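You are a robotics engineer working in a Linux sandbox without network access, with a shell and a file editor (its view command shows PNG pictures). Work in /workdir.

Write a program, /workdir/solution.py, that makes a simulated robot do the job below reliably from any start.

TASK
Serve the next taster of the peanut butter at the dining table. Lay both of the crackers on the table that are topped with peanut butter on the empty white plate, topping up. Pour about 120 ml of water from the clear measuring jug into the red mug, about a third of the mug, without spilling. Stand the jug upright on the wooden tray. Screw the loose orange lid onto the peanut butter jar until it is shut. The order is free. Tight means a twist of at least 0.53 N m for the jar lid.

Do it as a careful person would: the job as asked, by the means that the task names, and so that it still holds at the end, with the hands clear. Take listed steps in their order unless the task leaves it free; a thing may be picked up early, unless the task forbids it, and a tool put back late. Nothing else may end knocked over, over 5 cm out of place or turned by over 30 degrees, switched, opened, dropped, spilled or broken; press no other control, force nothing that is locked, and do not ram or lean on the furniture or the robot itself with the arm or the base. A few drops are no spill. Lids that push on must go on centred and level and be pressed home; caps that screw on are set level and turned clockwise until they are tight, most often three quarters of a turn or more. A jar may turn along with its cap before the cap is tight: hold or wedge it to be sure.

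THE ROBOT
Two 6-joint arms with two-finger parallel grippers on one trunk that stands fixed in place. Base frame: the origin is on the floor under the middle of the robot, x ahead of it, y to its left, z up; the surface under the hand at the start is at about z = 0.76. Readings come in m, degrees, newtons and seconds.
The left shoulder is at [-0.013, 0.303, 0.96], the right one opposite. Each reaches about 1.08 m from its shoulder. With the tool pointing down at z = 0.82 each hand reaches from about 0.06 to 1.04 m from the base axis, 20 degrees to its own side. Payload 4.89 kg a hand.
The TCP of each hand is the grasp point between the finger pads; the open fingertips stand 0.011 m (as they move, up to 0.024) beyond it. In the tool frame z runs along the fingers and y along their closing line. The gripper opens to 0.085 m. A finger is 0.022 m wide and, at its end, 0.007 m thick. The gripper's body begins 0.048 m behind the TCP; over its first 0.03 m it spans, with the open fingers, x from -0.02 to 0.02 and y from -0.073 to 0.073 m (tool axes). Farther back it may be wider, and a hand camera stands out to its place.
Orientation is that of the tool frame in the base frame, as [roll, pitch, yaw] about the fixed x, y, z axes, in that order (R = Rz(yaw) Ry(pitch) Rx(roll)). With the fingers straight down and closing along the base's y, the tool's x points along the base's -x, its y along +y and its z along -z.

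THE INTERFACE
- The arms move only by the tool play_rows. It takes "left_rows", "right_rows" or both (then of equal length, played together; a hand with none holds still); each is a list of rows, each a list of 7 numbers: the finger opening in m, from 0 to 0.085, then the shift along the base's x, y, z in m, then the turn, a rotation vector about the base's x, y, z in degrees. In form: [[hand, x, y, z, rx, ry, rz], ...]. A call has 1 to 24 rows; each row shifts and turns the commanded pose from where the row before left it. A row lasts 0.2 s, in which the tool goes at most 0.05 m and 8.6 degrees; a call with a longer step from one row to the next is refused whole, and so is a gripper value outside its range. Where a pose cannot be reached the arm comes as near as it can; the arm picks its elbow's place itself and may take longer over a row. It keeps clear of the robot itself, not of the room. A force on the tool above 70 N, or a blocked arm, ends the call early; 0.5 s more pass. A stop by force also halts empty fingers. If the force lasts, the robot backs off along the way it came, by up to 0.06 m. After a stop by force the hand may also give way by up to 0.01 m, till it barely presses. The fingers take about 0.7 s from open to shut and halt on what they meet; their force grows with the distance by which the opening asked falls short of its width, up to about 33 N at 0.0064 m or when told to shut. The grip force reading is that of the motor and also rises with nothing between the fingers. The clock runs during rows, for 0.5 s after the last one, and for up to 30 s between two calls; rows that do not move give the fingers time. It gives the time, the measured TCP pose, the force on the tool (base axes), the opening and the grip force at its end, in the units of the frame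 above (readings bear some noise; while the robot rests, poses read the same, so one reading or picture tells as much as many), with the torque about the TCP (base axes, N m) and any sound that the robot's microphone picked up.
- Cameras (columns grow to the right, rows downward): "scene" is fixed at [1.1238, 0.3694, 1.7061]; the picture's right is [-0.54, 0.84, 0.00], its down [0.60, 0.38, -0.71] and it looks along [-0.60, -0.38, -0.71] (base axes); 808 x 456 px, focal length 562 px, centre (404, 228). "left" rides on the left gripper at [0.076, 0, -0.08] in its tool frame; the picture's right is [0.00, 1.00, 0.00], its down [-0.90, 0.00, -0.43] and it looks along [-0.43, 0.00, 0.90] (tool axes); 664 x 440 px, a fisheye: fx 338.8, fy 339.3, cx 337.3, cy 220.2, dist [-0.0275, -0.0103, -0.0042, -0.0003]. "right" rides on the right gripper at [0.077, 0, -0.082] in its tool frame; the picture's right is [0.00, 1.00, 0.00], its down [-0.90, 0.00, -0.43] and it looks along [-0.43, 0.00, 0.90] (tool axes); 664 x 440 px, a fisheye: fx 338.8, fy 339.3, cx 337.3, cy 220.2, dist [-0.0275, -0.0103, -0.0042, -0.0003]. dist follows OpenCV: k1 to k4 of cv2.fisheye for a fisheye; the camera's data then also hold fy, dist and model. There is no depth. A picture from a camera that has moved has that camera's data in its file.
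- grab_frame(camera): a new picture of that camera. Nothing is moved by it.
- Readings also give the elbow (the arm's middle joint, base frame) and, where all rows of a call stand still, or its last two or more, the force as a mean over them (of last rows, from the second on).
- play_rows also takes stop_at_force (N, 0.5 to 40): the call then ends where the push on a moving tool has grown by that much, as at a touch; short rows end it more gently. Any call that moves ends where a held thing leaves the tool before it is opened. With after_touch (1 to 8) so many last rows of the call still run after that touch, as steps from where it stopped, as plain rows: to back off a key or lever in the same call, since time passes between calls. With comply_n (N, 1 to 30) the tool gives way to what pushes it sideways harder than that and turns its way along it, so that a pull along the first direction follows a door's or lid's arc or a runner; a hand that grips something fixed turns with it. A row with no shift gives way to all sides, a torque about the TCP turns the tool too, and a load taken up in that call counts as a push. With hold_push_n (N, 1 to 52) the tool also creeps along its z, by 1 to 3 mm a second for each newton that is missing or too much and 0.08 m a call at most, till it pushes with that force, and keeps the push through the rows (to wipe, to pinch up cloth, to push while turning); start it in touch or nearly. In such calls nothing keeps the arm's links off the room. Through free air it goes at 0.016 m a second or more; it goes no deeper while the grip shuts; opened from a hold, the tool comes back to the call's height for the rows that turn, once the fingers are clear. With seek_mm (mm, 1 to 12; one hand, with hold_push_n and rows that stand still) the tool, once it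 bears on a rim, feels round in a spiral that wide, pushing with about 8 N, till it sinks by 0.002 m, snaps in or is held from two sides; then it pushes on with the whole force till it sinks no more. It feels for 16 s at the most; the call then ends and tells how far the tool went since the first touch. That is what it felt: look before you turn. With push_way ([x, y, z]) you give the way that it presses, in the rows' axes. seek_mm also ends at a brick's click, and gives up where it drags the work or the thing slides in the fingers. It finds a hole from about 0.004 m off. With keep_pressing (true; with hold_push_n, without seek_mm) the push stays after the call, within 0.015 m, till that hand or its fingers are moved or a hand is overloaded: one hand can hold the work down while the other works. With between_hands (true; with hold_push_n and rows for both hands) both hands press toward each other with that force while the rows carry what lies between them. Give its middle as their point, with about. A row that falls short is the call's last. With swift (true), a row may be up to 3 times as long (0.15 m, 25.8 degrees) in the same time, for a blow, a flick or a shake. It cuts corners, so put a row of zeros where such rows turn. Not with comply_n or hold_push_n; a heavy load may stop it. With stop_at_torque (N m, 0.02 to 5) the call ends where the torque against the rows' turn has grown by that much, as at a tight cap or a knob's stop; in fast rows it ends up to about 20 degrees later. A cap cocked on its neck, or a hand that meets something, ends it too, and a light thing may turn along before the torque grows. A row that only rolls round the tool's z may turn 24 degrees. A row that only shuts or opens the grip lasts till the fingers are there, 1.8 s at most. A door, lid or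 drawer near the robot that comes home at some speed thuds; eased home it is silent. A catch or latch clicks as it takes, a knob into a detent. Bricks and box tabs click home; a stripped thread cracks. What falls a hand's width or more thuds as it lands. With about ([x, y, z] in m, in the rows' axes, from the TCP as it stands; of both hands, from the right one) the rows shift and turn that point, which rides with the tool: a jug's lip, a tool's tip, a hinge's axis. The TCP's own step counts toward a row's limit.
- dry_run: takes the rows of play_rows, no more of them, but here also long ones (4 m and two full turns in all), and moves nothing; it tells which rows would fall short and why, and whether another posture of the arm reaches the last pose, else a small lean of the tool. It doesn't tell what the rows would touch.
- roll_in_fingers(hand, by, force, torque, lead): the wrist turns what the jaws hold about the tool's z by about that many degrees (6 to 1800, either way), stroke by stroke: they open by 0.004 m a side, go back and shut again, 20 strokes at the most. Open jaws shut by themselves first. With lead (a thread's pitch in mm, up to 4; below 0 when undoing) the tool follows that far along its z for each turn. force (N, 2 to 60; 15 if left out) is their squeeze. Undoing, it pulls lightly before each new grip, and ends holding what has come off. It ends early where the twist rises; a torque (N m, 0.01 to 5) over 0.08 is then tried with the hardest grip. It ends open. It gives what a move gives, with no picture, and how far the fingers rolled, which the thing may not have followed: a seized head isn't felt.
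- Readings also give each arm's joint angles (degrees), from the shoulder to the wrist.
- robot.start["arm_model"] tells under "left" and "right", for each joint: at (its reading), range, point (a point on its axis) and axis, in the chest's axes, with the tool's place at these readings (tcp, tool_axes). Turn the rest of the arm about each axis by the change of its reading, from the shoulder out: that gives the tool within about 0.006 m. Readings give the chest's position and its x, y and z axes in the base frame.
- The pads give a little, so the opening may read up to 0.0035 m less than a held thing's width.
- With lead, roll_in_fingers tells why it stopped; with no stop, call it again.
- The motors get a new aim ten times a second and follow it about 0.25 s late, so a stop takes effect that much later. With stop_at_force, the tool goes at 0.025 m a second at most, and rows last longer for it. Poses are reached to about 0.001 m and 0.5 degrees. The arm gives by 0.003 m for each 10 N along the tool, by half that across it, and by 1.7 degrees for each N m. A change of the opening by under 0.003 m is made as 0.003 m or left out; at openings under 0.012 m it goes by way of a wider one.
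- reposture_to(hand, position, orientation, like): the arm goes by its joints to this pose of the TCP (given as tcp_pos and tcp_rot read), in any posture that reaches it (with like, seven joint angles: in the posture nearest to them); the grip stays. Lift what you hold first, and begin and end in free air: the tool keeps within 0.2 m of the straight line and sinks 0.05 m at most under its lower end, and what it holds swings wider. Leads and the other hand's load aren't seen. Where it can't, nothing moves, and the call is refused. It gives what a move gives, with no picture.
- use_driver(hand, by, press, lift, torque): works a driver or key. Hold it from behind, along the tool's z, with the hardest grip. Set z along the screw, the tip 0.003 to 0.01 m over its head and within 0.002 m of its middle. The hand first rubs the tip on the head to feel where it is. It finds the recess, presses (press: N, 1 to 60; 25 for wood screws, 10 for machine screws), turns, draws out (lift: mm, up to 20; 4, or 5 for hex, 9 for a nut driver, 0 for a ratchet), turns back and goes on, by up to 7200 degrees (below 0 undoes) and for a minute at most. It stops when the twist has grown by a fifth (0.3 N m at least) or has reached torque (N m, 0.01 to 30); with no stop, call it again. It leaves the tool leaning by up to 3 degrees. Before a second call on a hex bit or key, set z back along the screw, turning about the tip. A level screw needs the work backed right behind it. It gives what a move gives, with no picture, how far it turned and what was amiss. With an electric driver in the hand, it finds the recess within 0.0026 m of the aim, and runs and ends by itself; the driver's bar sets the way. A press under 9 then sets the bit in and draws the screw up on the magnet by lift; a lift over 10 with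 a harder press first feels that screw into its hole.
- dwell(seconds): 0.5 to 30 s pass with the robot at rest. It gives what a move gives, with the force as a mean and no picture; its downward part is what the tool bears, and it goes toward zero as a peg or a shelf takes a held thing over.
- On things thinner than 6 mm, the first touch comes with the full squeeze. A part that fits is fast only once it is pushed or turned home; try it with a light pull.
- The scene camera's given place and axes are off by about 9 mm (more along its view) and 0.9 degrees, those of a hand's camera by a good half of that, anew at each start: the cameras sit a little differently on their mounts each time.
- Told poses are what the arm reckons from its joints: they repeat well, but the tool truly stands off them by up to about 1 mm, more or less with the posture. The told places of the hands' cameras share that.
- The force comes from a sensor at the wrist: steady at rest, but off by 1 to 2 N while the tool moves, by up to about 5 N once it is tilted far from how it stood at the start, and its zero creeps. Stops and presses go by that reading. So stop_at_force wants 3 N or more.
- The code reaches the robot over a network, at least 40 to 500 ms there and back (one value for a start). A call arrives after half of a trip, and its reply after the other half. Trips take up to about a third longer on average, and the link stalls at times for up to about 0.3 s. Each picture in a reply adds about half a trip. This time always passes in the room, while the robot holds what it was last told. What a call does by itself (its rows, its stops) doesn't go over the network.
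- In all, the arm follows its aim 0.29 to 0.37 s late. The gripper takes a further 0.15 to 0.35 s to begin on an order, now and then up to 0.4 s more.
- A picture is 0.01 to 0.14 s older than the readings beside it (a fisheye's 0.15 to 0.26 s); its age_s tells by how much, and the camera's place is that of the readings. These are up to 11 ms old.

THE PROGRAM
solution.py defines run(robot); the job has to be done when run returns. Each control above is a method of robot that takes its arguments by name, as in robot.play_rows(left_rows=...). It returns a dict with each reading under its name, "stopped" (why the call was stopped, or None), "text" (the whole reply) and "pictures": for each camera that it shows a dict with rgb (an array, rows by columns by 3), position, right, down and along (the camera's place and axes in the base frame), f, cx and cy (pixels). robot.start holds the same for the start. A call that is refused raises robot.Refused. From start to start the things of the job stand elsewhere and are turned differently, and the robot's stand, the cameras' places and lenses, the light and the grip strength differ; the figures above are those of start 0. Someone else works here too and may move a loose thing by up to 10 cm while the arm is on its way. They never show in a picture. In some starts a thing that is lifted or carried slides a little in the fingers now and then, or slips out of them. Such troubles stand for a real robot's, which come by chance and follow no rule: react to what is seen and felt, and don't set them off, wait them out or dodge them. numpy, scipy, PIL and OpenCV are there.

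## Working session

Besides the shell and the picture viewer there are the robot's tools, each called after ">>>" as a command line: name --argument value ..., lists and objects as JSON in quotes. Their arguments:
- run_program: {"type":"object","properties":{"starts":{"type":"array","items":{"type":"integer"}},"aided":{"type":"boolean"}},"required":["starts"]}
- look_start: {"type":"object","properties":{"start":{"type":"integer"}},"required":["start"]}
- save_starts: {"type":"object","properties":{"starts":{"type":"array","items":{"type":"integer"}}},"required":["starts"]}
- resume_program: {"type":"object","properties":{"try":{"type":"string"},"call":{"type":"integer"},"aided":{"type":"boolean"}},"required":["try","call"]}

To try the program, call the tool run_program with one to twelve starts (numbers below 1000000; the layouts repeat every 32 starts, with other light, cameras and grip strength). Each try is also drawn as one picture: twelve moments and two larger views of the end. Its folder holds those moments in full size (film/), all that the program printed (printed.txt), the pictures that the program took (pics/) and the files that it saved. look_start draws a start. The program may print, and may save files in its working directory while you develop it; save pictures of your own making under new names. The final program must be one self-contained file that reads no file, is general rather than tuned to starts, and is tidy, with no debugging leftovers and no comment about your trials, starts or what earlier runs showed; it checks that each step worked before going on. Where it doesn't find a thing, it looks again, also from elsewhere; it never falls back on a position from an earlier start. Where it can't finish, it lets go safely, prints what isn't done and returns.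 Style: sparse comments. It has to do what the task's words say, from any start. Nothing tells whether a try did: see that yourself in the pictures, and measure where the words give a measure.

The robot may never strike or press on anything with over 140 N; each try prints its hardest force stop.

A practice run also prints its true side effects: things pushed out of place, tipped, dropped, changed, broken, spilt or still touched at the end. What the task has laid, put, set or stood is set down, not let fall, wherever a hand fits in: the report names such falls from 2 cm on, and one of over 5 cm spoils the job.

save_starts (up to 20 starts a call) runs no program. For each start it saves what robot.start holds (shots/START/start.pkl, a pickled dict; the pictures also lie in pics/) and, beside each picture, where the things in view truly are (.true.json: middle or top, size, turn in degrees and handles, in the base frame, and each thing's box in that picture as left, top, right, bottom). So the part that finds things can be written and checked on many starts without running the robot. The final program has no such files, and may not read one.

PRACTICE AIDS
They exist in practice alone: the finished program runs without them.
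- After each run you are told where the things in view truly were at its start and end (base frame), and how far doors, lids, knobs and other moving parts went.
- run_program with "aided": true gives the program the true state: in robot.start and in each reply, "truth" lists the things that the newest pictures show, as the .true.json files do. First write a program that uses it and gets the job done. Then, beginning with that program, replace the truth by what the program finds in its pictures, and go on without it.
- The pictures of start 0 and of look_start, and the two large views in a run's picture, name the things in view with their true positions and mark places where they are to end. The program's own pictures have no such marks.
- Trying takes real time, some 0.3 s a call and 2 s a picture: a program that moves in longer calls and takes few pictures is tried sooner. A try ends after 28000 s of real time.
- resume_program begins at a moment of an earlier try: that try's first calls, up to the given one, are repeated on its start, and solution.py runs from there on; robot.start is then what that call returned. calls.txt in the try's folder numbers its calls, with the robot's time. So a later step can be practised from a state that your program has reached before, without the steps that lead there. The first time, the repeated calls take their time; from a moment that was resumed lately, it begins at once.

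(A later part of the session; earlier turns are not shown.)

>>> run_program --starts '[71001,72314,73627,74940,76253,77566,78879,80192,81505,82818]'

```text
start 71001: the program ran to its end; ended at 827 s after 393 calls; force stops 0; side effects: none; picture: runs/037_start71001/film.png
truly, at the start (base frame, m): topped cracker middle [0.57, -0.374, 0.762], turned 178.0 degrees; snack plate middle [0.67, -0.08, 0.77], turned -180.0 degrees; topped cracker middle [0.539, -0.487, 0.762], turned -89.0 degrees; measuring jug middle [0.447, -0.144, 0.832], turned -165.0 degrees; mug middle [0.411, 0.156, 0.807], turned -93.0 degrees; wooden tray middle [0.42, 0.425, 0.791], turned 31.0 degrees; peanut butter jar middle [0.822, -0.348, 0.808], turned -10.0 degrees; peanut butter dollop middle [0.569, -0.374, 0.769]; peanut butter dollop middle [0.539, -0.486, 0.768]; jar lid middle [0.649, -0.256, 0.77], turned -180.0 degrees; tasting card middle [0.72, -0.318, 0.76], its own corners [[0.816, -0.271, 0.76], [0.647, -0.24, 0.76], [0.624, -0.364, 0.76], [0.793, -0.395, 0.76]], 100% lying open; pine cone middle [0.679, -0.709, 0.943], turned -160.0 degrees; pepper shaker cap middle [0.653, -0.682, 0.864], turned -180.0 degrees; mini pumpkin middle [0.44, -0.728, 0.957], turned -160.0 degrees; brew button middle [0.87, -0.662, 1.02], slid to -0.0 (shut 0.0, open 0.002); frozen button middle [0.493, -0.674, 0.837], slid to -0.0 (shut 0.0, open 0.002)
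truly, at the end (base frame, m): topped cracker middle [0.68, -0.045, 0.768], turned -107.0 degrees; snack plate middle [0.67, -0.08, 0.77], turned -180.0 degrees; topped cracker middle [0.662, -0.11, 0.768], turned -107.0 degrees; measuring jug middle [0.425, 0.43, 0.841], turned -134.0 degrees; mug middle [0.411, 0.156, 0.807], turned -92.0 degrees; wooden tray middle [0.42, 0.425, 0.791], turned 31.0 degrees; peanut butter jar middle [0.823, -0.348, 0.808], turned -19.0 degrees; pine cone middle [0.679, -0.709, 0.943], turned -160.0 degrees; jar lid middle [0.823, -0.348, 0.85], turned -165.0 degrees; pepper shaker cap middle [0.653, -0.682, 0.864], turned -180.0 degrees; salt shaker cap middle [0.713, -0.682, 0.864], turned -180.0 degrees; mini pumpkin middle [0.44, -0.728, 0.957], turned -160.0 degrees
truly, parts that move: brew button slides from 0 (shut) to 2 (open) mm: -0 at the start, -0 to -0 on the way, -0 at the end; frozen button slides from 0 (shut) to 2 (open) mm: -0 at the start, -0 to -0 on the way, -0 at the end; reheat button slides from 0 (shut) to 2 (open) mm: -0 at the start, -0 to -0 on the way, -0 at the end; browning dial turns from 0 (shut) to 250 (open) degrees: 100 at the start, 100 to 100 on the way, 100 at the end; cancel button slides from 0 (shut) to 2 (open) mm: -0 at the start, -0 to -0 on the way, -0 at the end
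Trouble: the cracker slipped out of the right hand

start 72314: the program ran to its end; ended at 713 s after 370 calls; force stops 0; side effects: none; picture: runs/037_start72314/film.png
truly, at the start (base frame, m): topped cracker middle [0.705, -0.443, 0.762], turned -19.0 degrees; snack plate middle [0.62, -0.08, 0.77], turned 180.0 degrees; topped cracker middle [0.471, -0.231, 0.762], turned 104.0 degrees; measuring jug middle [0.296, -0.183, 0.832], turned 30.0 degrees; mug middle [0.307, 0.037, 0.807], turned -14.0 degrees; wooden tray middle [0.409, 0.324, 0.791], turned 176.0 degrees; peanut butter jar middle [0.533, -0.427, 0.808], turned -54.0 degrees; pine cone middle [0.629, -0.709, 0.943], turned -160.0 degrees; brew button middle [0.82, -0.662, 1.02], slid to -0.0 (shut 0.0, open 0.002); pepper shaker cap middle [0.603, -0.682, 0.864], turned 180.0 degrees; salt shaker cap middle [0.663, -0.682, 0.864], turned 180.0 degrees; mini pumpkin middle [0.39, -0.728, 0.957], turned -160.0 degrees; painted pumpkin middle [0.592, -0.818, 0.983], turned 180.0 degrees; stop button middle [0.846, -0.661, 1.002], slid to -0.0 (shut 0.0, open 0.002); vinegar cruet cap middle [0.604, -0.742, 0.864], turned 180.0 degrees; oil cruet cap middle [0.665, -0.742, 0.864], turned 180.0 degrees
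truly, at the end (base frame, m): topped cracker middle [0.63, -0.115, 0.768], turned -78.0 degrees; snack plate middle [0.62, -0.08, 0.77], turned 180.0 degrees; topped cracker middle [0.611, -0.047, 0.768], turned 103.0 degrees; measuring jug middle [0.403, 0.32, 0.841], turned 15.0 degrees; mug middle [0.307, 0.037, 0.807], turned -14.0 degrees; wooden tray middle [0.409, 0.324, 0.791], turned 176.0 degrees; peanut butter jar middle [0.533, -0.427, 0.808], turned -55.0 degrees; jar lid middle [0.533, -0.427, 0.85], turned -144.0 degrees; brew button middle [0.82, -0.662, 1.02], slid to -0.0 (shut 0.0, open 0.002); pine cone middle [0.629, -0.709, 0.943], turned -160.0 degrees; pepper shaker cap middle [0.603, -0.682, 0.864], turned 180.0 degrees; salt shaker cap middle [0.663, -0.682, 0.864], turned 180.0 degrees; coffee maker lid middle [0.842, -0.797, 1.103], turned to -0.0 degrees (shut 0.0, open 100.0)
truly, parts that move: brew button slides from 0 (shut) to 2 (open) mm: -0 at the start, -0 to -0 on the way, -0 at the end; stop button slides from 0 (shut) to 2 (open) mm: -0 at the start, -0 to -0 on the way, -0 at the end; frozen button slides from 0 (shut) to 2 (open) mm: -0 at the start, -0 to -0 on the way, -0 at the end; strong button slides from 0 (shut) to 2 (open) mm: -0 at the start, -0 to -0 on the way, -0 at the end; coffee maker lid turns from 0 (shut) to 100 (open) degrees: -0 at the start, -0 to -0 on the way, -0 at the end; reheat button slides from 0 (shut) to 2 (open) mm: -0 at the start, -0 to -0 on the way, -0 at the end; cancel button slides from 0 (shut) to 2 (open) mm: -0 at the start, -0 to -0 on the way, -0 at the end; browning dial turns from 0 (shut) to 250 (open) degrees: 100 at the start, 100 to 100 on the way, 100 at the end
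Trouble: the right fingers met something

start 73627: the program ran to its end; ended at 710 s after 353 calls; force stops 0; side effects: none; picture: runs/037_start73627/film.png
truly, at the start (base frame, m): topped cracker middle [0.609, -0.558, 0.762], turned 179.0 degrees; snack plate middle [0.67, -0.08, 0.77], turned -180.0 degrees; topped cracker middle [0.544, -0.269, 0.762], turned 168.0 degrees; measuring jug middle [0.438, -0.169, 0.832], turned 91.0 degrees; mug middle [0.367, 0.094, 0.807], turned -70.0 degrees; wooden tray middle [0.488, 0.39, 0.791], turned -90.0 degrees; peanut butter jar middle [0.557, -0.48, 0.808], turned -91.0 degrees; mini pumpkin middle [0.44, -0.728, 0.957], turned -160.0 degrees; silk flower bunch middle [0.424, -0.855, 1.049], turned 180.0 degrees; frozen button middle [0.493, -0.674, 0.837], slid to -0.0 (shut 0.0, open 0.002); pine cone middle [0.679, -0.709, 0.943], turned -160.0 degrees; browning dial middle [0.421, -0.656, 0.809], turned to 100.0 degrees (shut 0.0, open 250.0); reheat button middle [0.493, -0.674, 0.813], slid to -0.0 (shut 0.0, open 0.002); pepper shaker cap middle [0.653, -0.682, 0.864], turned -180.0 degrees; vase middle [0.43, -0.849, 0.976], turned 180.0 degrees; toaster lever middle [0.442, -0.777, 0.865], slid to -0.0 (shut 0.0, open 0.06)
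truly, at the end (base frame, m): topped cracker middle [0.665, -0.112, 0.768], turned 172.0 degrees; snack plate middle [0.67, -0.08, 0.77], turned -180.0 degrees; topped cracker middle [0.674, -0.043, 0.768], turned -97.0 degrees; measuring jug middle [0.486, 0.383, 0.841], turned 19.0 degrees; mug middle [0.367, 0.094, 0.807], turned -70.0 degrees; wooden tray middle [0.488, 0.39, 0.791], turned -90.0 degrees; peanut butter jar middle [0.557, -0.478, 0.808], turned -98.0 degrees; jar lid middle [0.557, -0.478, 0.85], turned -177.0 degrees; pine cone middle [0.679, -0.709, 0.943], turned -160.0 degrees; pepper shaker cap middle [0.653, -0.682, 0.864], turned -180.0 degrees; salt shaker cap middle [0.713, -0.682, 0.864], turned -180.0 degrees; mini pumpkin middle [0.44, -0.728, 0.957], turned -160.0 degrees
truly, parts that move: frozen button slides from 0 (shut) to 2 (open) mm: -0 at the start, -0 to -0 on the way, -0 at the end; browning dial turns from 0 (shut) to 250 (open) degrees: 100 at the start, 100 to 100 on the way, 100 at the end; reheat button slides from 0 (shut) to 2 (open) mm: -0 at the start, -0 to -0 on the way, -0 at the end; toaster lever slides from 0 (shut) to 60 (open) mm: -0 at the start, -0 to -0 on the way, -0 at the end; brew button slides from 0 (shut) to 2 (open) mm: -0 at the start, -0 to -0 on the way, -0 at the end; stop button slides from 0 (shut) to 2 (open) mm: -0 at the start, -0 to -0 on the way, -0 at the end; strong button slides from 0 (shut) to 2 (open) mm: -0 at the start, -0 to -0 on the way, -0 at the end; cancel button slides from 0 (shut) to 2 (open) mm: -0 at the start, -0 to -0 on the way, -0 at the end

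start 74940: the program ran to its end; ended at 705 s after 371 calls; force stops 0; side effects: none; picture: runs/037_start74940/film.png
truly, at the start (base frame, m): topped cracker middle [0.556, -0.334, 0.762], turned -168.0 degrees; snack plate middle [0.67, -0.08, 0.77], turned -180.0 degrees; topped cracker middle [0.617, -0.433, 0.762], turned -140.0 degrees; measuring jug middle [0.433, -0.145, 0.832], turned -101.0 degrees; mug middle [0.441, 0.076, 0.807], turned -113.0 degrees; wooden tray middle [0.438, 0.39, 0.791], turned -126.0 degrees; peanut butter jar middle [0.732, -0.425, 0.808], turned 100.0 degrees; mini pumpkin middle [0.44, -0.728, 0.957], turned -160.0 degrees; pine cone middle [0.679, -0.709, 0.943], turned -160.0 degrees; frozen button middle [0.493, -0.674, 0.837], slid to -0.0 (shut 0.0, open 0.002); pepper shaker cap middle [0.653, -0.682, 0.864], turned -180.0 degrees; reheat button middle [0.493, -0.674, 0.813], slid to -0.0 (shut 0.0, open 0.002); browning dial middle [0.421, -0.656, 0.809], turned to 100.0 degrees (shut 0.0, open 250.0); salt shaker cap middle [0.713, -0.682, 0.864], turned -180.0 degrees; silk flower bunch middle [0.424, -0.855, 1.049], turned 180.0 degrees; peanut butter dollop middle [0.618, -0.433, 0.768]
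truly, at the end (base frame, m): topped cracker middle [0.675, -0.045, 0.768], turned -98.0 degrees; snack plate middle [0.67, -0.08, 0.77], turned -180.0 degrees; topped cracker middle [0.667, -0.111, 0.768], turned 171.0 degrees; measuring jug middle [0.44, 0.398, 0.841], turned -124.0 degrees; mug middle [0.441, 0.076, 0.807], turned -113.0 degrees; wooden tray middle [0.438, 0.39, 0.791], turned -126.0 degrees; peanut butter jar middle [0.734, -0.429, 0.808], turned 92.0 degrees; jar lid middle [0.734, -0.429, 0.85], turned -142.0 degrees; brew button middle [0.87, -0.662, 1.02], slid to -0.0 (shut 0.0, open 0.002); pine cone middle [0.679, -0.709, 0.943], turned -160.0 degrees; pepper shaker cap middle [0.653, -0.682, 0.864], turned -180.0 degrees; salt shaker cap middle [0.713, -0.682, 0.864], turned -180.0 degrees; mini pumpkin middle [0.44, -0.728, 0.957], turned -160.0 degrees
truly, parts that move: frozen button slides from 0 (shut) to 2 (open) mm: -0 at the start, -0 to -0 on the way, -0 at the end; reheat button slides from 0 (shut) to 2 (open) mm: -0 at the start, -0 to -0 on the way, -0 at the end; browning dial turns from 0 (shut) to 250 (open) degrees: 100 at the start, 100 to 100 on the way, 100 at the end; brew button slides from 0 (shut) to 2 (open) mm: -0 at the start, -0 to -0 on the way, -0 at the end; stop button slides from 0 (shut) to 2 (open) mm: -0 at the start, -0 to -0 on the way, -0 at the end; cancel button slides from 0 (shut) to 2 (open) mm: -0 at the start, -0 to -0 on the way, -0 at the end
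Trouble: the cracker slipped out of the right hand

start 76253: the program ran to its end; ended at 676 s after 384 calls; force stops 0; side effects: none; picture: runs/037_start76253/film.png
truly, at the start (base frame, m): topped cracker middle [0.514, -0.326, 0.762], turned 11.0 degrees; snack plate middle [0.62, -0.03, 0.77], turned 180.0 degrees; topped cracker middle [0.559, -0.411, 0.762], turned 77.0 degrees; measuring jug middle [0.325, -0.259, 0.832], turned -77.0 degrees; mug middle [0.438, 0.079, 0.807], turned 131.0 degrees; wooden tray middle [0.391, 0.389, 0.791], turned 18.0 degrees; peanut butter jar middle [0.675, -0.455, 0.808], turned -151.0 degrees; mini pumpkin middle [0.39, -0.678, 0.957], turned -160.0 degrees; frozen button middle [0.443, -0.624, 0.837], slid to -0.0 (shut 0.0, open 0.002); pine cone middle [0.629, -0.659, 0.943], turned -160.0 degrees; browning dial middle [0.37, -0.607, 0.809], turned to 100.0 degrees (shut 0.0, open 250.0); reheat button middle [0.443, -0.624, 0.813], slid to -0.0 (shut 0.0, open 0.002); peanut butter dollop middle [0.515, -0.326, 0.769]; peanut butter dollop middle [0.558, -0.412, 0.768]; pepper shaker cap middle [0.603, -0.632, 0.864], turned 180.0 degrees; cancel button middle [0.443, -0.624, 0.789], slid to -0.0 (shut 0.0, open 0.002)
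truly, at the end (base frame, m): topped cracker middle [0.625, 0.003, 0.768], turned -7.0 degrees; snack plate middle [0.62, -0.03, 0.77], turned 180.0 degrees; topped cracker middle [0.615, -0.066, 0.768], turned 82.0 degrees; measuring jug middle [0.391, 0.4, 0.841], turned -127.0 degrees; mug middle [0.438, 0.079, 0.807], turned 131.0 degrees; wooden tray middle [0.391, 0.389, 0.791], turned 18.0 degrees; peanut butter jar middle [0.676, -0.458, 0.808], turned -152.0 degrees; jar lid middle [0.676, -0.458, 0.85], turned -142.0 degrees; pine cone middle [0.629, -0.659, 0.943], turned -160.0 degrees; pepper shaker cap middle [0.603, -0.632, 0.864], turned 180.0 degrees; salt shaker cap middle [0.663, -0.632, 0.864], turned 180.0 degrees; coffee maker lid middle [0.842, -0.747, 1.103], turned to -0.0 degrees (shut 0.0, open 100.0); painted pumpkin middle [0.592, -0.768, 0.983], turned 180.0 degrees; mini pumpkin middle [0.39, -0.678, 0.957], turned -160.0 degrees; vinegar cruet cap middle [0.605, -0.692, 0.864], turned 180.0 degrees; oil cruet cap middle [0.665, -0.692, 0.864], turned 180.0 degrees
truly, parts that move: frozen button slides from 0 (shut) to 2 (open) mm: -0 at the start, -0 to -0 on the way, -0 at the end; browning dial turns from 0 (shut) to 250 (open) degrees: 100 at the start, 100 to 100 on the way, 100 at the end; reheat button slides from 0 (shut) to 2 (open) mm: -0 at the start, -0 to -0 on the way, -0 at the end; cancel button slides from 0 (shut) to 2 (open) mm: -0 at the start, -0 to -0 on the way, -0 at the end; brew button slides from 0 (shut) to 2 (open) mm: -0 at the start, -0 to -0 on the way, -0 at the end; coffee maker lid turns from 0 (shut) to 100 (open) degrees: -0 at the start, -0 to -0 on the way, -0 at the end; toaster lever slides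 from 0 (shut) to 60 (open) mm: -0 at the start, -0 to -0 on the way, -0 at the end; stop button slides from 0 (shut) to 2 (open) mm: -0 at the start, -0 to -0 on the way, -0 at the end
Trouble: the cracker slipped out of the right hand
Trouble: the cracker slipped out of the right hand

start 77566: the program ran to its end; ended at 638 s after 370 calls; force stops 0; side effects: none; picture: runs/037_start77566/film.png
truly, at the start (base frame, m): topped cracker middle [0.584, -0.46, 0.762], turned -74.0 degrees; snack plate middle [0.67, -0.08, 0.77], turned -180.0 degrees; topped cracker middle [0.541, -0.231, 0.762], turned -175.0 degrees; measuring jug middle [0.344, -0.223, 0.832], turned 66.0 degrees; mug middle [0.434, 0.059, 0.807], turned 112.0 degrees; wooden tray middle [0.431, 0.44, 0.791], turned -167.0 degrees; peanut butter jar middle [0.698, -0.391, 0.808], turned 43.0 degrees; pine cone middle [0.679, -0.709, 0.943], turned -160.0 degrees; peanut butter dollop middle [0.584, -0.461, 0.769]; pepper shaker cap middle [0.653, -0.682, 0.864], turned -180.0 degrees; brew button middle [0.87, -0.662, 1.02], slid to -0.0 (shut 0.0, open 0.002); mini pumpkin middle [0.44, -0.728, 0.957], turned -160.0 degrees; salt shaker cap middle [0.713, -0.682, 0.864], turned -180.0 degrees; frozen button middle [0.493, -0.674, 0.837], slid to -0.0 (shut 0.0, open 0.002); jar lid middle [0.649, -0.256, 0.77], turned -180.0 degrees; tasting card middle [0.72, -0.318, 0.76], its own corners [[0.816, -0.271, 0.76], [0.647, -0.24, 0.76], [0.624, -0.364, 0.76], [0.793, -0.395, 0.76]], 100% lying open
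truly, at the end (base frame, m): topped cracker middle [0.664, -0.111, 0.768], turned -103.0 degrees; snack plate middle [0.67, -0.08, 0.77], turned -180.0 degrees; topped cracker middle [0.677, -0.044, 0.768], turned -103.0 degrees; measuring jug middle [0.469, 0.446, 0.841], turned 16.0 degrees; mug middle [0.434, 0.059, 0.807], turned 112.0 degrees; wooden tray middle [0.431, 0.44, 0.791], turned -167.0 degrees; peanut butter jar middle [0.698, -0.394, 0.808], turned 31.0 degrees; jar lid middle [0.698, -0.394, 0.85], turned -96.0 degrees; pine cone middle [0.679, -0.709, 0.943], turned -160.0 degrees; pepper shaker cap middle [0.653, -0.682, 0.864], turned -180.0 degrees; salt shaker cap middle [0.713, -0.682, 0.864], turned -180.0 degrees; mini pumpkin middle [0.44, -0.728, 0.957], turned -160.0 degrees
truly, parts that move: brew button slides from 0 (shut) to 2 (open) mm: -0 at the start, -0 to -0 on the way, -0 at the end; frozen button slides from 0 (shut) to 2 (open) mm: -0 at the start, -0 to -0 on the way, -0 at the end; browning dial turns from 0 (shut) to 250 (open) degrees: 100 at the start, 100 to 100 on the way, 100 at the end; reheat button slides from 0 (shut) to 2 (open) mm: -0 at the start, -0 to -0 on the way, -0 at the end

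start 78879: the program ran to its end; ended at 735 s after 379 calls; force stops 0; side effects: none; picture: runs/037_start78879/film.png
truly, at the start (base frame, m): topped cracker middle [0.6, -0.45, 0.762], turned 144.0 degrees; snack plate middle [0.619, -0.042, 0.77], turned -90.0 degrees; topped cracker middle [0.544, -0.219, 0.762], turned 168.0 degrees; measuring jug middle [0.377, -0.183, 0.832], turned 127.0 degrees; mug middle [0.383, 0.161, 0.807], turned -61.0 degrees; wooden tray middle [0.475, 0.441, 0.791], turned -82.0 degrees; peanut butter jar middle [0.919, -0.367, 0.808], turned 99.0 degrees; pine cone middle [0.679, -0.659, 0.943], turned -160.0 degrees; pepper shaker cap middle [0.653, -0.632, 0.864], turned -180.0 degrees; peanut butter dollop middle [0.599, -0.449, 0.769]; brew button middle [0.87, -0.612, 1.02], slid to -0.0 (shut 0.0, open 0.002); salt shaker cap middle [0.713, -0.632, 0.864], turned -180.0 degrees; mini pumpkin middle [0.44, -0.678, 0.957], turned -160.0 degrees; frozen button middle [0.493, -0.624, 0.837], slid to -0.0 (shut 0.0, open 0.002); pepper shaker middle [0.653, -0.632, 0.826], turned 180.0 degrees; vinegar cruet cap middle [0.655, -0.692, 0.864], turned 180.0 degrees
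truly, at the end (base frame, m): topped cracker middle [0.615, -0.07, 0.768], turned -94.0 degrees; snack plate middle [0.619, -0.042, 0.77], turned -90.0 degrees; topped cracker middle [0.619, -0.003, 0.768], turned -93.0 degrees; measuring jug middle [0.467, 0.436, 0.841], turned 13.0 degrees; mug middle [0.383, 0.161, 0.807], turned -61.0 degrees; wooden tray middle [0.475, 0.441, 0.791], turned -82.0 degrees; peanut butter jar middle [0.918, -0.367, 0.808], turned 83.0 degrees; pine cone middle [0.679, -0.659, 0.943], turned -160.0 degrees; brew button middle [0.87, -0.612, 1.02], slid to -0.0 (shut 0.0, open 0.002); pepper shaker cap middle [0.653, -0.632, 0.864], turned -180.0 degrees; mini pumpkin middle [0.44, -0.678, 0.957], turned -160.0 degrees; salt shaker cap middle [0.713, -0.632, 0.864], turned -180.0 degrees; painted pumpkin middle [0.642, -0.768, 0.983], turned 180.0 degrees; vinegar cruet cap middle [0.655, -0.692, 0.864], turned 180.0 degrees; frozen button middle [0.493, -0.624, 0.837], slid to -0.0 (shut 0.0, open 0.002); coffee maker lid middle [0.892, -0.746, 1.103], turned to -0.0 degrees (shut 0.0, open 100.0)
truly, parts that move: brew button slides from 0 (shut) to 2 (open) mm: -0 at the start, -0 to -0 on the way, -0 at the end; frozen button slides from 0 (shut) to 2 (open) mm: -0 at the start, -0 to -0 on the way, -0 at the end; coffee maker lid turns from 0 (shut) to 100 (open) degrees: -0 at the start, -0 to -0 on the way, -0 at the end; browning dial turns from 0 (shut) to 250 (open) degrees: 100 at the start, 100 to 100 on the way, 100 at the end; stop button slides from 0 (shut) to 2 (open) mm: -0 at the start, -0 to -0 on the way, -0 at the end; toaster lever slides from 0 (shut) to 60 (open) mm: -0 at the start, -0 to -0 on the way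, -0 at the end; cancel button slides from 0 (shut) to 2 (open) mm: -0 at the start, -0 to -0 on the way, -0 at the end; reheat button slides from 0 (shut) to 2 (open) mm: -0 at the start, -0 to -0 on the way, -0 at the end

start 80192: the program ran to its end; ended at 759 s after 407 calls; force stops 0; side effects: none; picture: runs/037_start80192/film.png
truly, at the start (base frame, m): topped cracker middle [0.564, -0.432, 0.762], turned -31.0 degrees; snack plate middle [0.62, -0.08, 0.77], turned -180.0 degrees; topped cracker middle [0.503, -0.284, 0.762], turned 75.0 degrees; measuring jug middle [0.404, -0.119, 0.832], turned 58.0 degrees; mug middle [0.263, 0.11, 0.807], turned -115.0 degrees; wooden tray middle [0.335, 0.376, 0.791], turned -95.0 degrees; peanut butter jar middle [0.778, -0.453, 0.808], turned 126.0 degrees; mini pumpkin middle [0.39, -0.728, 0.957], turned -160.0 degrees; peanut butter dollop middle [0.565, -0.432, 0.769]; frozen button middle [0.443, -0.674, 0.837], slid to -0.0 (shut 0.0, open 0.002); peanut butter dollop middle [0.502, -0.285, 0.768]; browning dial middle [0.371, -0.656, 0.809], turned to 100.0 degrees (shut 0.0, open 250.0); reheat button middle [0.443, -0.674, 0.813], slid to -0.0 (shut 0.0, open 0.002); pine cone middle [0.629, -0.709, 0.943], turned -160.0 degrees; pepper shaker cap middle [0.603, -0.682, 0.864], turned -180.0 degrees; cancel button middle [0.443, -0.674, 0.789], slid to -0.0 (shut 0.0, open 0.002)
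truly, at the end (base frame, m): topped cracker middle [0.615, -0.11, 0.768], turned -9.0 degrees; snack plate middle [0.62, -0.08, 0.77], turned 180.0 degrees; topped cracker middle [0.627, -0.041, 0.768], turned 171.0 degrees; measuring jug middle [0.33, 0.368, 0.841], turned 33.0 degrees; mug middle [0.263, 0.11, 0.807], turned -115.0 degrees; wooden tray middle [0.335, 0.376, 0.791], turned -95.0 degrees; peanut butter jar middle [0.778, -0.454, 0.808], turned 109.0 degrees; brew button middle [0.82, -0.662, 1.02], slid to -0.0 (shut 0.0, open 0.002); jar lid middle [0.778, -0.454, 0.85], turned 175.0 degrees; pine cone middle [0.629, -0.709, 0.943], turned -160.0 degrees; pepper shaker cap middle [0.603, -0.682, 0.864], turned -180.0 degrees; salt shaker cap middle [0.663, -0.682, 0.864], turned -180.0 degrees; coffee maker lid middle [0.842, -0.796, 1.103], turned to -0.0 degrees (shut 0.0, open 100.0)
truly, parts that move: frozen button slides from 0 (shut) to 2 (open) mm: -0 at the start, -0 to -0 on the way, -0 at the end; browning dial turns from 0 (shut) to 250 (open) degrees: 100 at the start, 100 to 100 on the way, 100 at the end; reheat button slides from 0 (shut) to 2 (open) mm: -0 at the start, -0 to -0 on the way, -0 at the end; cancel button slides from 0 (shut) to 2 (open) mm: -0 at the start, -0 to -0 on the way, -0 at the end; brew button slides from 0 (shut) to 2 (open) mm: -0 at the start, -0 to -0 on the way, -0 at the end; stop button slides from 0 (shut) to 2 (open) mm: -0 at the start, -0 to -0 on the way, -0 at the end; coffee maker lid turns from 0 (shut) to 100 (open) degrees: -0 at the start, -0 to -0 on the way, -0 at the end; strong button slides from 0 (shut) to 2 (open) mm: -0 at the start, -0 to -0 on the way, -0 at the end
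Trouble: the cracker slipped out of the right hand

start 81505: the program ran to its end; ended at 728 s after 370 calls; force stops 0; side effects: none; picture: runs/037_start81505/film.png
truly, at the start (base frame, m): topped cracker middle [0.559, -0.416, 0.762], turned 178.0 degrees; snack plate middle [0.67, -0.13, 0.77], turned -180.0 degrees; topped cracker middle [0.534, -0.294, 0.762], turned 80.0 degrees; measuring jug middle [0.337, -0.333, 0.832], turned -5.0 degrees; mug middle [0.331, 0.076, 0.807], turned -165.0 degrees; wooden tray middle [0.424, 0.364, 0.791], turned -39.0 degrees; peanut butter jar middle [0.835, -0.358, 0.808], turned -112.0 degrees; mini pumpkin middle [0.44, -0.778, 0.957], turned -160.0 degrees; frozen button middle [0.493, -0.724, 0.837], slid to -0.0 (shut 0.0, open 0.002); peanut butter dollop middle [0.558, -0.416, 0.769]; browning dial middle [0.421, -0.706, 0.809], turned to 100.0 degrees (shut 0.0, open 250.0); reheat button middle [0.493, -0.724, 0.813], slid to -0.0 (shut 0.0, open 0.002); pine cone middle [0.679, -0.759, 0.943], turned -160.0 degrees; silk flower bunch middle [0.424, -0.905, 1.049], turned 180.0 degrees; pepper shaker cap middle [0.653, -0.732, 0.864], turned -180.0 degrees; peanut butter dollop middle [0.533, -0.295, 0.768]
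truly, at the end (base frame, m): topped cracker middle [0.658, -0.159, 0.768], turned -112.0 degrees; snack plate middle [0.67, -0.13, 0.77], turned 180.0 degrees; topped cracker middle [0.682, -0.096, 0.768], turned 159.0 degrees; measuring jug middle [0.429, 0.37, 0.841], turned -119.0 degrees; mug middle [0.331, 0.076, 0.807], turned -165.0 degrees; wooden tray middle [0.424, 0.364, 0.791], turned -39.0 degrees; peanut butter jar middle [0.836, -0.359, 0.808], turned -114.0 degrees; jar lid middle [0.837, -0.359, 0.85], turned -84.0 degrees; brew button middle [0.87, -0.712, 1.02], slid to -0.0 (shut 0.0, open 0.002); pine cone middle [0.679, -0.759, 0.943], turned -160.0 degrees
truly, parts that move: frozen button slides from 0 (shut) to 2 (open) mm: -0 at the start, -0 to -0 on the way, -0 at the end; browning dial turns from 0 (shut) to 250 (open) degrees: 100 at the start, 100 to 100 on the way, 100 at the end; reheat button slides from 0 (shut) to 2 (open) mm: -0 at the start, -0 to -0 on the way, -0 at the end; brew button slides from 0 (shut) to 2 (open) mm: -0 at the start, -0 to -0 on the way, -0 at the end; cancel button slides from 0 (shut) to 2 (open) mm: -0 at the start, -0 to -0 on the way, -0 at the end; stop button slides from 0 (shut) to 2 (open) mm: -0 at the start, -0 to -0 on the way, -0 at the end
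Trouble: the right fingers met something

start 82818: the program ran to its end; ended at 688 s after 422 calls; force stops 0; side effects: spread cracker broken; picture: runs/037_start82818/film.png
truly, at the start (base frame, m): topped cracker middle [0.506, -0.384, 0.762], turned -168.0 degrees; snack plate middle [0.62, -0.13, 0.77], turned -180.0 degrees; topped cracker middle [0.507, -0.283, 0.762], turned -48.0 degrees; measuring jug middle [0.328, -0.265, 0.832], turned 59.0 degrees; mug middle [0.301, 0.04, 0.807], turned 31.0 degrees; wooden tray middle [0.438, 0.353, 0.791], turned -95.0 degrees; peanut butter jar middle [0.621, -0.447, 0.808], turned -141.0 degrees; pine cone middle [0.629, -0.759, 0.943], turned -160.0 degrees; teaspoon middle [0.705, 0.035, 0.767], turned -85.0 degrees; mini pumpkin middle [0.39, -0.778, 0.957], turned -160.0 degrees; pepper shaker cap middle [0.603, -0.732, 0.864], turned -180.0 degrees; teaspoon middle [0.762, 0.04, 0.767], turned -92.0 degrees; salt shaker cap middle [0.663, -0.732, 0.864], turned -180.0 degrees; mug middle [0.685, 0.205, 0.807], turned 150.0 degrees; peanut butter dollop middle [0.505, -0.384, 0.769]; frozen button middle [0.443, -0.724, 0.837], slid to -0.0 (shut 0.0, open 0.002)
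truly, at the end (base frame, m): topped cracker middle [0.506, -0.384, 0.762], turned -168.0 degrees; snack plate middle [0.62, -0.13, 0.77], turned -180.0 degrees; topped cracker middle [-4.35, -6.6, -59.998], turned -85.0 degrees; measuring jug middle [0.43, 0.35, 0.841], turned 15.0 degrees; mug middle [0.301, 0.04, 0.807], turned 31.0 degrees; wooden tray middle [0.438, 0.353, 0.791], turned -95.0 degrees; peanut butter jar middle [0.621, -0.448, 0.808], turned -145.0 degrees; jar lid middle [0.621, -0.448, 0.85], turned -172.0 degrees; brew button middle [0.82, -0.712, 1.02], slid to -0.0 (shut 0.0, open 0.002); pine cone middle [0.629, -0.759, 0.943], turned -160.0 degrees; tasting card middle [0.67, -0.368, 0.76], its own corners [[0.766, -0.321, 0.76], [0.597, -0.29, 0.76], [0.574, -0.414, 0.76], [0.743, -0.445, 0.76]], 100% lying open; peanut butter dollop middle [0.505, -0.384, 0.769]
truly, parts that move: frozen button slides from 0 (shut) to 2 (open) mm: -0 at the start, -0 to -0 on the way, -0 at the end; stop button slides from 0 (shut) to 2 (open) mm: -0 at the start, -0 to -0 on the way, -0 at the end; reheat button slides from 0 (shut) to 2 (open) mm: -0 at the start, -0 to -0 on the way, -0 at the end; strong button slides from 0 (shut) to 2 (open) mm: -0 at the start, -0 to -0 on the way, -0 at the end; brew button slides from 0 (shut) to 2 (open) mm: -0 at the start, -0 to -0 on the way, -0 at the end; browning dial turns from 0 (shut) to 250 (open) degrees: 100 at the start, 100 to 100 on the way, 100 at the end; toaster lever slides from 0 (shut) to 60 (open) mm: -0 at the start, -0 to -0 on the way, -0 at the end; cancel button slides from 0 (shut) to 2 (open) mm: -0 at the start, -0 to -0 on the way, -0 at the end
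Trouble: the cracker slipped out of the right hand
Trouble: stopped in row 3 (right hand): the held thing left the tool; the commanded pose is now the measured one
Trouble: there is no way to take the cracker with the right hand
Trouble: there is no way to take the cracker with the right hand
Trouble: there is no way to take the cracker with the right hand
Trouble: there is no way to take the cracker with the right hand
Trouble: there is no way to take the cracker with the right hand
Trouble: there is no way to take the cracker with the right hand
Trouble: there is no way to take the cracker with the right hand
Trouble: there is no way to take the cracker with the right hand
Trouble: there is no way to take the cracker with the right hand
Trouble: there is no way to take the cracker with the right hand
Not done: laying the crackers on the plate (there is no way to take the cracker with the right hand)
```

```bash
cd /workdir && ls runs/037_start82818 | head; grep -n "" runs/037_start82818/calls.txt | sed -n 255,345p | cut -c1-200; ls runs/037_start82818/pics | grep png | tail -50 | tr '\n' ' '
```

```text
calls.txt
film
film.png
pics
printed.txt
solution.py
255:255 443.8 s play_rows
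256:256 444.8 s dwell
257:257 445.7 s play_rows
258:258 446.8 s dwell
259:259 447.6 s play_rows
260:260 448.7 s dwell
261:261 449.6 s play_rows
262:262 450.6 s dwell
263:263 451.5 s play_rows
264:264 452.5 s dwell
265:265 453.4 s play_rows
266:266 454.5 s dwell
267:267 455.3 s play_rows
268:268 456.4 s dwell
269:269 457.2 s play_rows
270:270 458.3 s dwell
271:271 459.2 s play_rows
272:272 460.2 s dwell
273:273 461.1 s play_rows
274:274 462.2 s dwell
275:275 463.0 s play_rows
276:276 464.1 s dwell
277:277 464.9 s play_rows
278:278 466.0 s dwell
279:279 466.9 s play_rows
280:280 467.9 s dwell
281:281 469.6 s play_rows
282:282 471.6 s play_rows
283:283 475.5 s play_rows
284:284 477.2 s play_rows
285:285 478.8 s play_rows
286:286 481.1 s play_rows
287:287 485.8 s play_rows
288:288 486.9 s dwell
289:289 486.9 s grab_frame
290:290 487.1 s grab_frame
291:291 489.6 s play_rows
292:292 490.6 s dwell
293:293 490.7 s grab_frame
294:294 492.4 s play_rows
295:295 493.9 s play_rows
296:296 498.6 s play_rows
297:297 500.6 s play_rows
298:298 502.0 s play_rows
299:299 504.3 s play_rows
300:300 506.3 s play_rows
301:301 509.4 s play_rows
302:302 511.1 s play_rows
303:303 512.7 s play_rows
304:304 514.8 s play_rows
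305:305 518.4 s play_rows
306:306 519.5 s dwell
307:307 519.6 s grab_frame
308:308 519.8 s grab_frame
309:309 521.1 s play_rows
310:310 522.1 s dwell
311:311 522.2 s grab_frame
312:312 526.2 s play_rows
313:313 527.2 s dwell
314:314 527.3 s grab_frame
315:315 530.8 s play_rows
316:316 531.9 s dwell
317:317 532.0 s grab_frame
318:318 535.5 s play_rows
319:319 536.5 s dwell
320:320 536.6 s grab_frame
321:321 540.8 s play_rows
322:322 542.3 s play_rows
323:323 547.0 s play_rows
324:324 548.5 s play_rows
325:325 549.9 s play_rows
326:326 551.3 s play_rows
327:327 552.6 s play_rows
328:328 554.2 s play_rows
329:329 556.3 s play_rows
330:330 560.0 s play_rows
331:331 561.1 s dwell
332:332 561.1 s grab_frame
333:333 561.3 s grab_frame
334:334 562.6 s play_rows
335:335 563.7 s dwell
336:336 563.8 s grab_frame
337:337 567.7 s play_rows
338:338 568.8 s dwell
339:339 568.9 s grab_frame
340:340 572.4 s play_rows
341:341 573.4 s dwell
342:342 573.5 s grab_frame
343:343 577.0 s play_rows
344:344 578.1 s dwell
345:345 578.2 s grab_frame
168_left.png 169_right.png 171_left.png 177_left.png 182_left.png 186_left.png 187_right.png 195_right.png 196_left.png 201_right.png 220_right.png 248_right.png 255_left.png 257_left.png 329_right.png 330_right.png 333_right.png 348_right.png 349_right.png 352_right.png 355_right.png 358_right.png 361_right.png 374_right.png 375_right.png 378_right.png 381_right.png 385_right.png 388_right.png 393_right.png 394_right.png 399_right.png 400_right.png 405_right.png 406_right.png 412_right.png 413_right.png 418_right.png 419_right.png 424_right.png 425_right.png 430_right.png 431_right.png 436_right.png 437_right.png 442_right.png 443_right.png 449_right.png 452_right.png 467_right.png 
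```

View /workdir/runs/037_start82818/film.png

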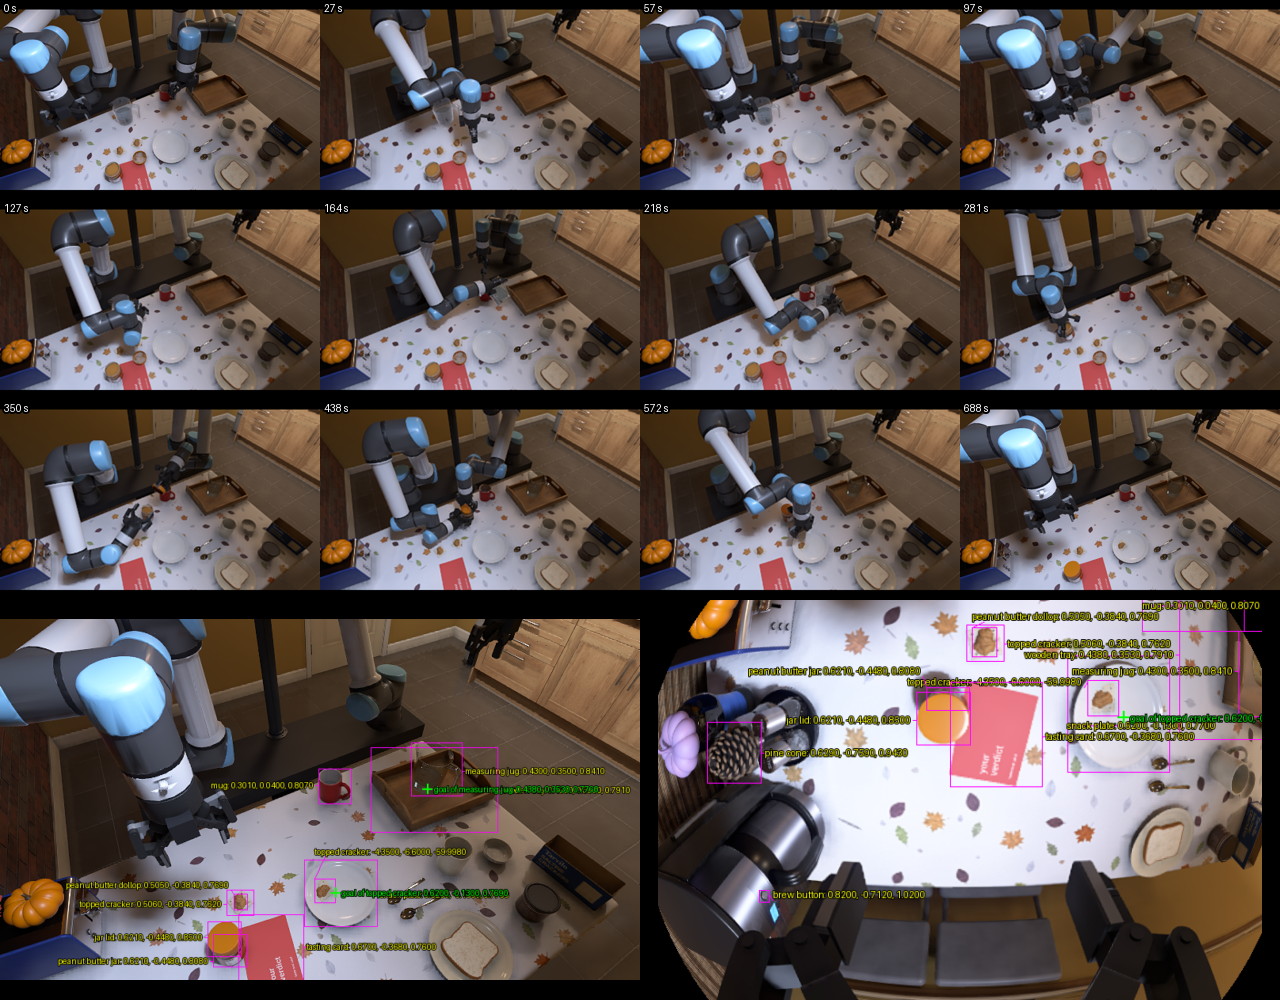

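```bash
cd /workdir && python3 - <<'E'
from PIL import Image, ImageDraw
names="330 333 348 349 352 355 358 361 374 375 378 381".split()
W,H=498,330
im=Image.new("RGB",(W*3,H*4))
for i,n in enumerate(names):
    p=Image.open(f"runs/037_start82818/pics/{n}_right.png").resize((W,H))
    ImageDraw.Draw(p).text((5,5),n,fill=(255,255,0))
    im.paste(p,((i%3)*W,(i//3)*H))
im.save("out/a.png")
E
cat dev/rec.py
```

```text
# ---- dev recorder
import pickle as _pk, sys as _sys, traceback as _tb
_LOG=[]; TRUTH=[]
class _Rec:
    def __init__(s,robot): s._r=robot; s.start=robot.start; s.Refused=robot.Refused; s.last=robot.start; s.n=0; s._t(robot.start)
    now=[]
    def _t(s,r):
        for t in r.get('truth') or []:
            if 'centre' not in t: continue
            same=[o for o in TRUTH if o['name']==t['name']]
            if t['name'] in('mug','topped cracker','peanut butter dollop','teaspoon'): same=[o for o in same if apart(o['centre'],t['centre'])<.03]
            for o in same: TRUTH.remove(o)
            TRUTH.append(t)
        s.now=TRUTH
    def __getattr__(s,name):
        f=getattr(s._r,name)
        def call(**k):
            r=f(**k); s._t(r); s.n+=1
            fr=_sys._getframe(1); st=[]
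            while fr and fr.f_code.co_name!='run': st.append(fr.f_code.co_name); fr=fr.f_back
            e=dict(call=name,n=s.n,stack=st[::-1],truth=r.get('truth'),opt={a:b for a,b in k.items() if 'rows' not in a},tag=getattr(s,'_tag',''))
            if name=='grab_frame':
                p=dict(r['pictures'][k['camera']]); p['png']=cv2.imencode('.png',p.pop('rgb'))[1]; e['pic']=p
            else: s.last=r
            e['state']={a:b for a,b in s.last.items() if a not in('pictures','arm_model','truth','text')}
            _LOG.append(e); return r
        return call
    _tag=''
_print=print; _F=open('log.txt','w'); _RB=[]
def print(*a,**k):
    t=_RB[0].last.get('clock',0) if _RB else 0
    a=[round(float(x),4) if isinstance(x,float) else x for x in a]
    _print(f'{_RB[0].n if _RB else 0:4d} {t:6.1f}',*a,file=_F,flush=True)
    if str(a[0]).startswith(('Trouble','Not done','served')): _print(_RB[0].n,*a)
_NM={'cracker':'topped cracker','lid':'jar lid','jar':'peanut butter jar','plate':'snack plate','red mug':'mug','jug':'measuring jug','tray':'wooden tray','cruet stand':'pine cone'}
def _err(th):
    T=[t for t in _RB[0].now if t['name']==_NM[th.name]]
    if not T: return ''
    ax=lambda t:np.array(t['centre'])-{'mug':.019,'measuring jug':.015}.get(t['name'],0)*heading(t['yaw'])
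    t=min(T,key=lambda t:apart(ax(t),th.position)); e=((th.position-ax(t))[:2]*1e3).round(1)
    return f'err {e} '+(f'{wrap(th.yaw-t["yaw"]-180*(th.name=="jug"),th.period):.1f}' if th.period else '')+(' BIG' if np.hypot(*e)>6 else '')
def _hook(cls,name,after):
    f=getattr(cls,name)
    def g(s,*a,**k):
        pre=getattr(a[0],'grasp',None) if a else None
        r=f(s,*a,**k); after(s,a,r,pre); return r
    setattr(cls,name,g)
if 'Table' in globals():
    _hook(Table,'update',lambda s,a,r,p:print('update',a[0].name,a[0].position[:2],'off',r,'rating',round(a[0].rating,2),_err(a[0])))
    _hook(Table,'explore',lambda s,a,r,p:[print('seek',t.name,t.position[:2],round(t.rating,2),_err(t)) for t in s.things])
    _hook(Table,'survey',lambda s,a,r,p:print('mount',a[0].side,a[0].mount*[1e3,1e3,1e3,1,1,1]))
    _hook(Table,'seize',lambda s,a,r,p:print('took',a[1].name,a[0].side,'yaw',round(a[0].yaw),'lean',round(np.linalg.norm(swing_and_yaw(a[0].pose.rotation)[0])),'w',a[0].width,'h',a[0].pose.height))
    _hook(Table,'gauge',lambda s,a,r,p:print('gauge',a[1].name,r,_err(a[1])))
    _hook(Mug,'water',lambda s,a,r,p:print('level',r and round(r),'tilt',_W and round(_W[0].tilt,1)))
    _W=[]; _hook(Water,'__init__',lambda s,a,r,p:_W.append(s))
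    _hook(Water,'pour',lambda s,a,r,p:print('served',round(s.served),'az',s.azimuth))
    _hook(Closing,'stroke',lambda s,a,r,p:print('stroke',r,'turned',round(s.turned),'moment',s.left.read('moment')[2],'h',s.left.pose.height))
    _hook(Closing,'screw',lambda s,a,r,p:print('served lid turned',round(s.turned)))
    _hook(Table,'check_hold',lambda s,a,r,p:a[0].grasp is p or print('hold',a[0].load.name,a[0].side,((a[0].grasp.inverse@p).position*1e3).round(1),turn_vector((a[0].grasp.inverse@p).rotation).round(1)))
    _hook(Cracker,'study',lambda s,a,r,p:print('study',r,s.pose.position,'tilt',round(s.tilt),'yaw',round(s.yaw%90),'rating',round(s.rating,2),[(t['centre'],t['yaw']%90,t['tilt']) for t in _LOG[-1]['truth'] or [] if t['name']=='topped cracker' and apart(t['centre'],s.position)<.05]))
    _hook(Hand,'feel',lambda s,a,r,p:print('feel',s.load and s.load.name,r,'h',s.pose.height,'foot',s.load and (s.pose@s.grasp.inverse).height))
_run=run
def run(robot):
    np.set_printoptions(precision=4,suppress=True,linewidth=170)
    _RB.append(_Rec(robot))
    try: _run(_RB[0])
    except Exception: _tb.print_exc(file=_sys.stdout)
    finally: print('end'); _pk.dump(dict(log=_LOG,model=robot.start.get('arm_model')),open('log.pkl','wb'))
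```

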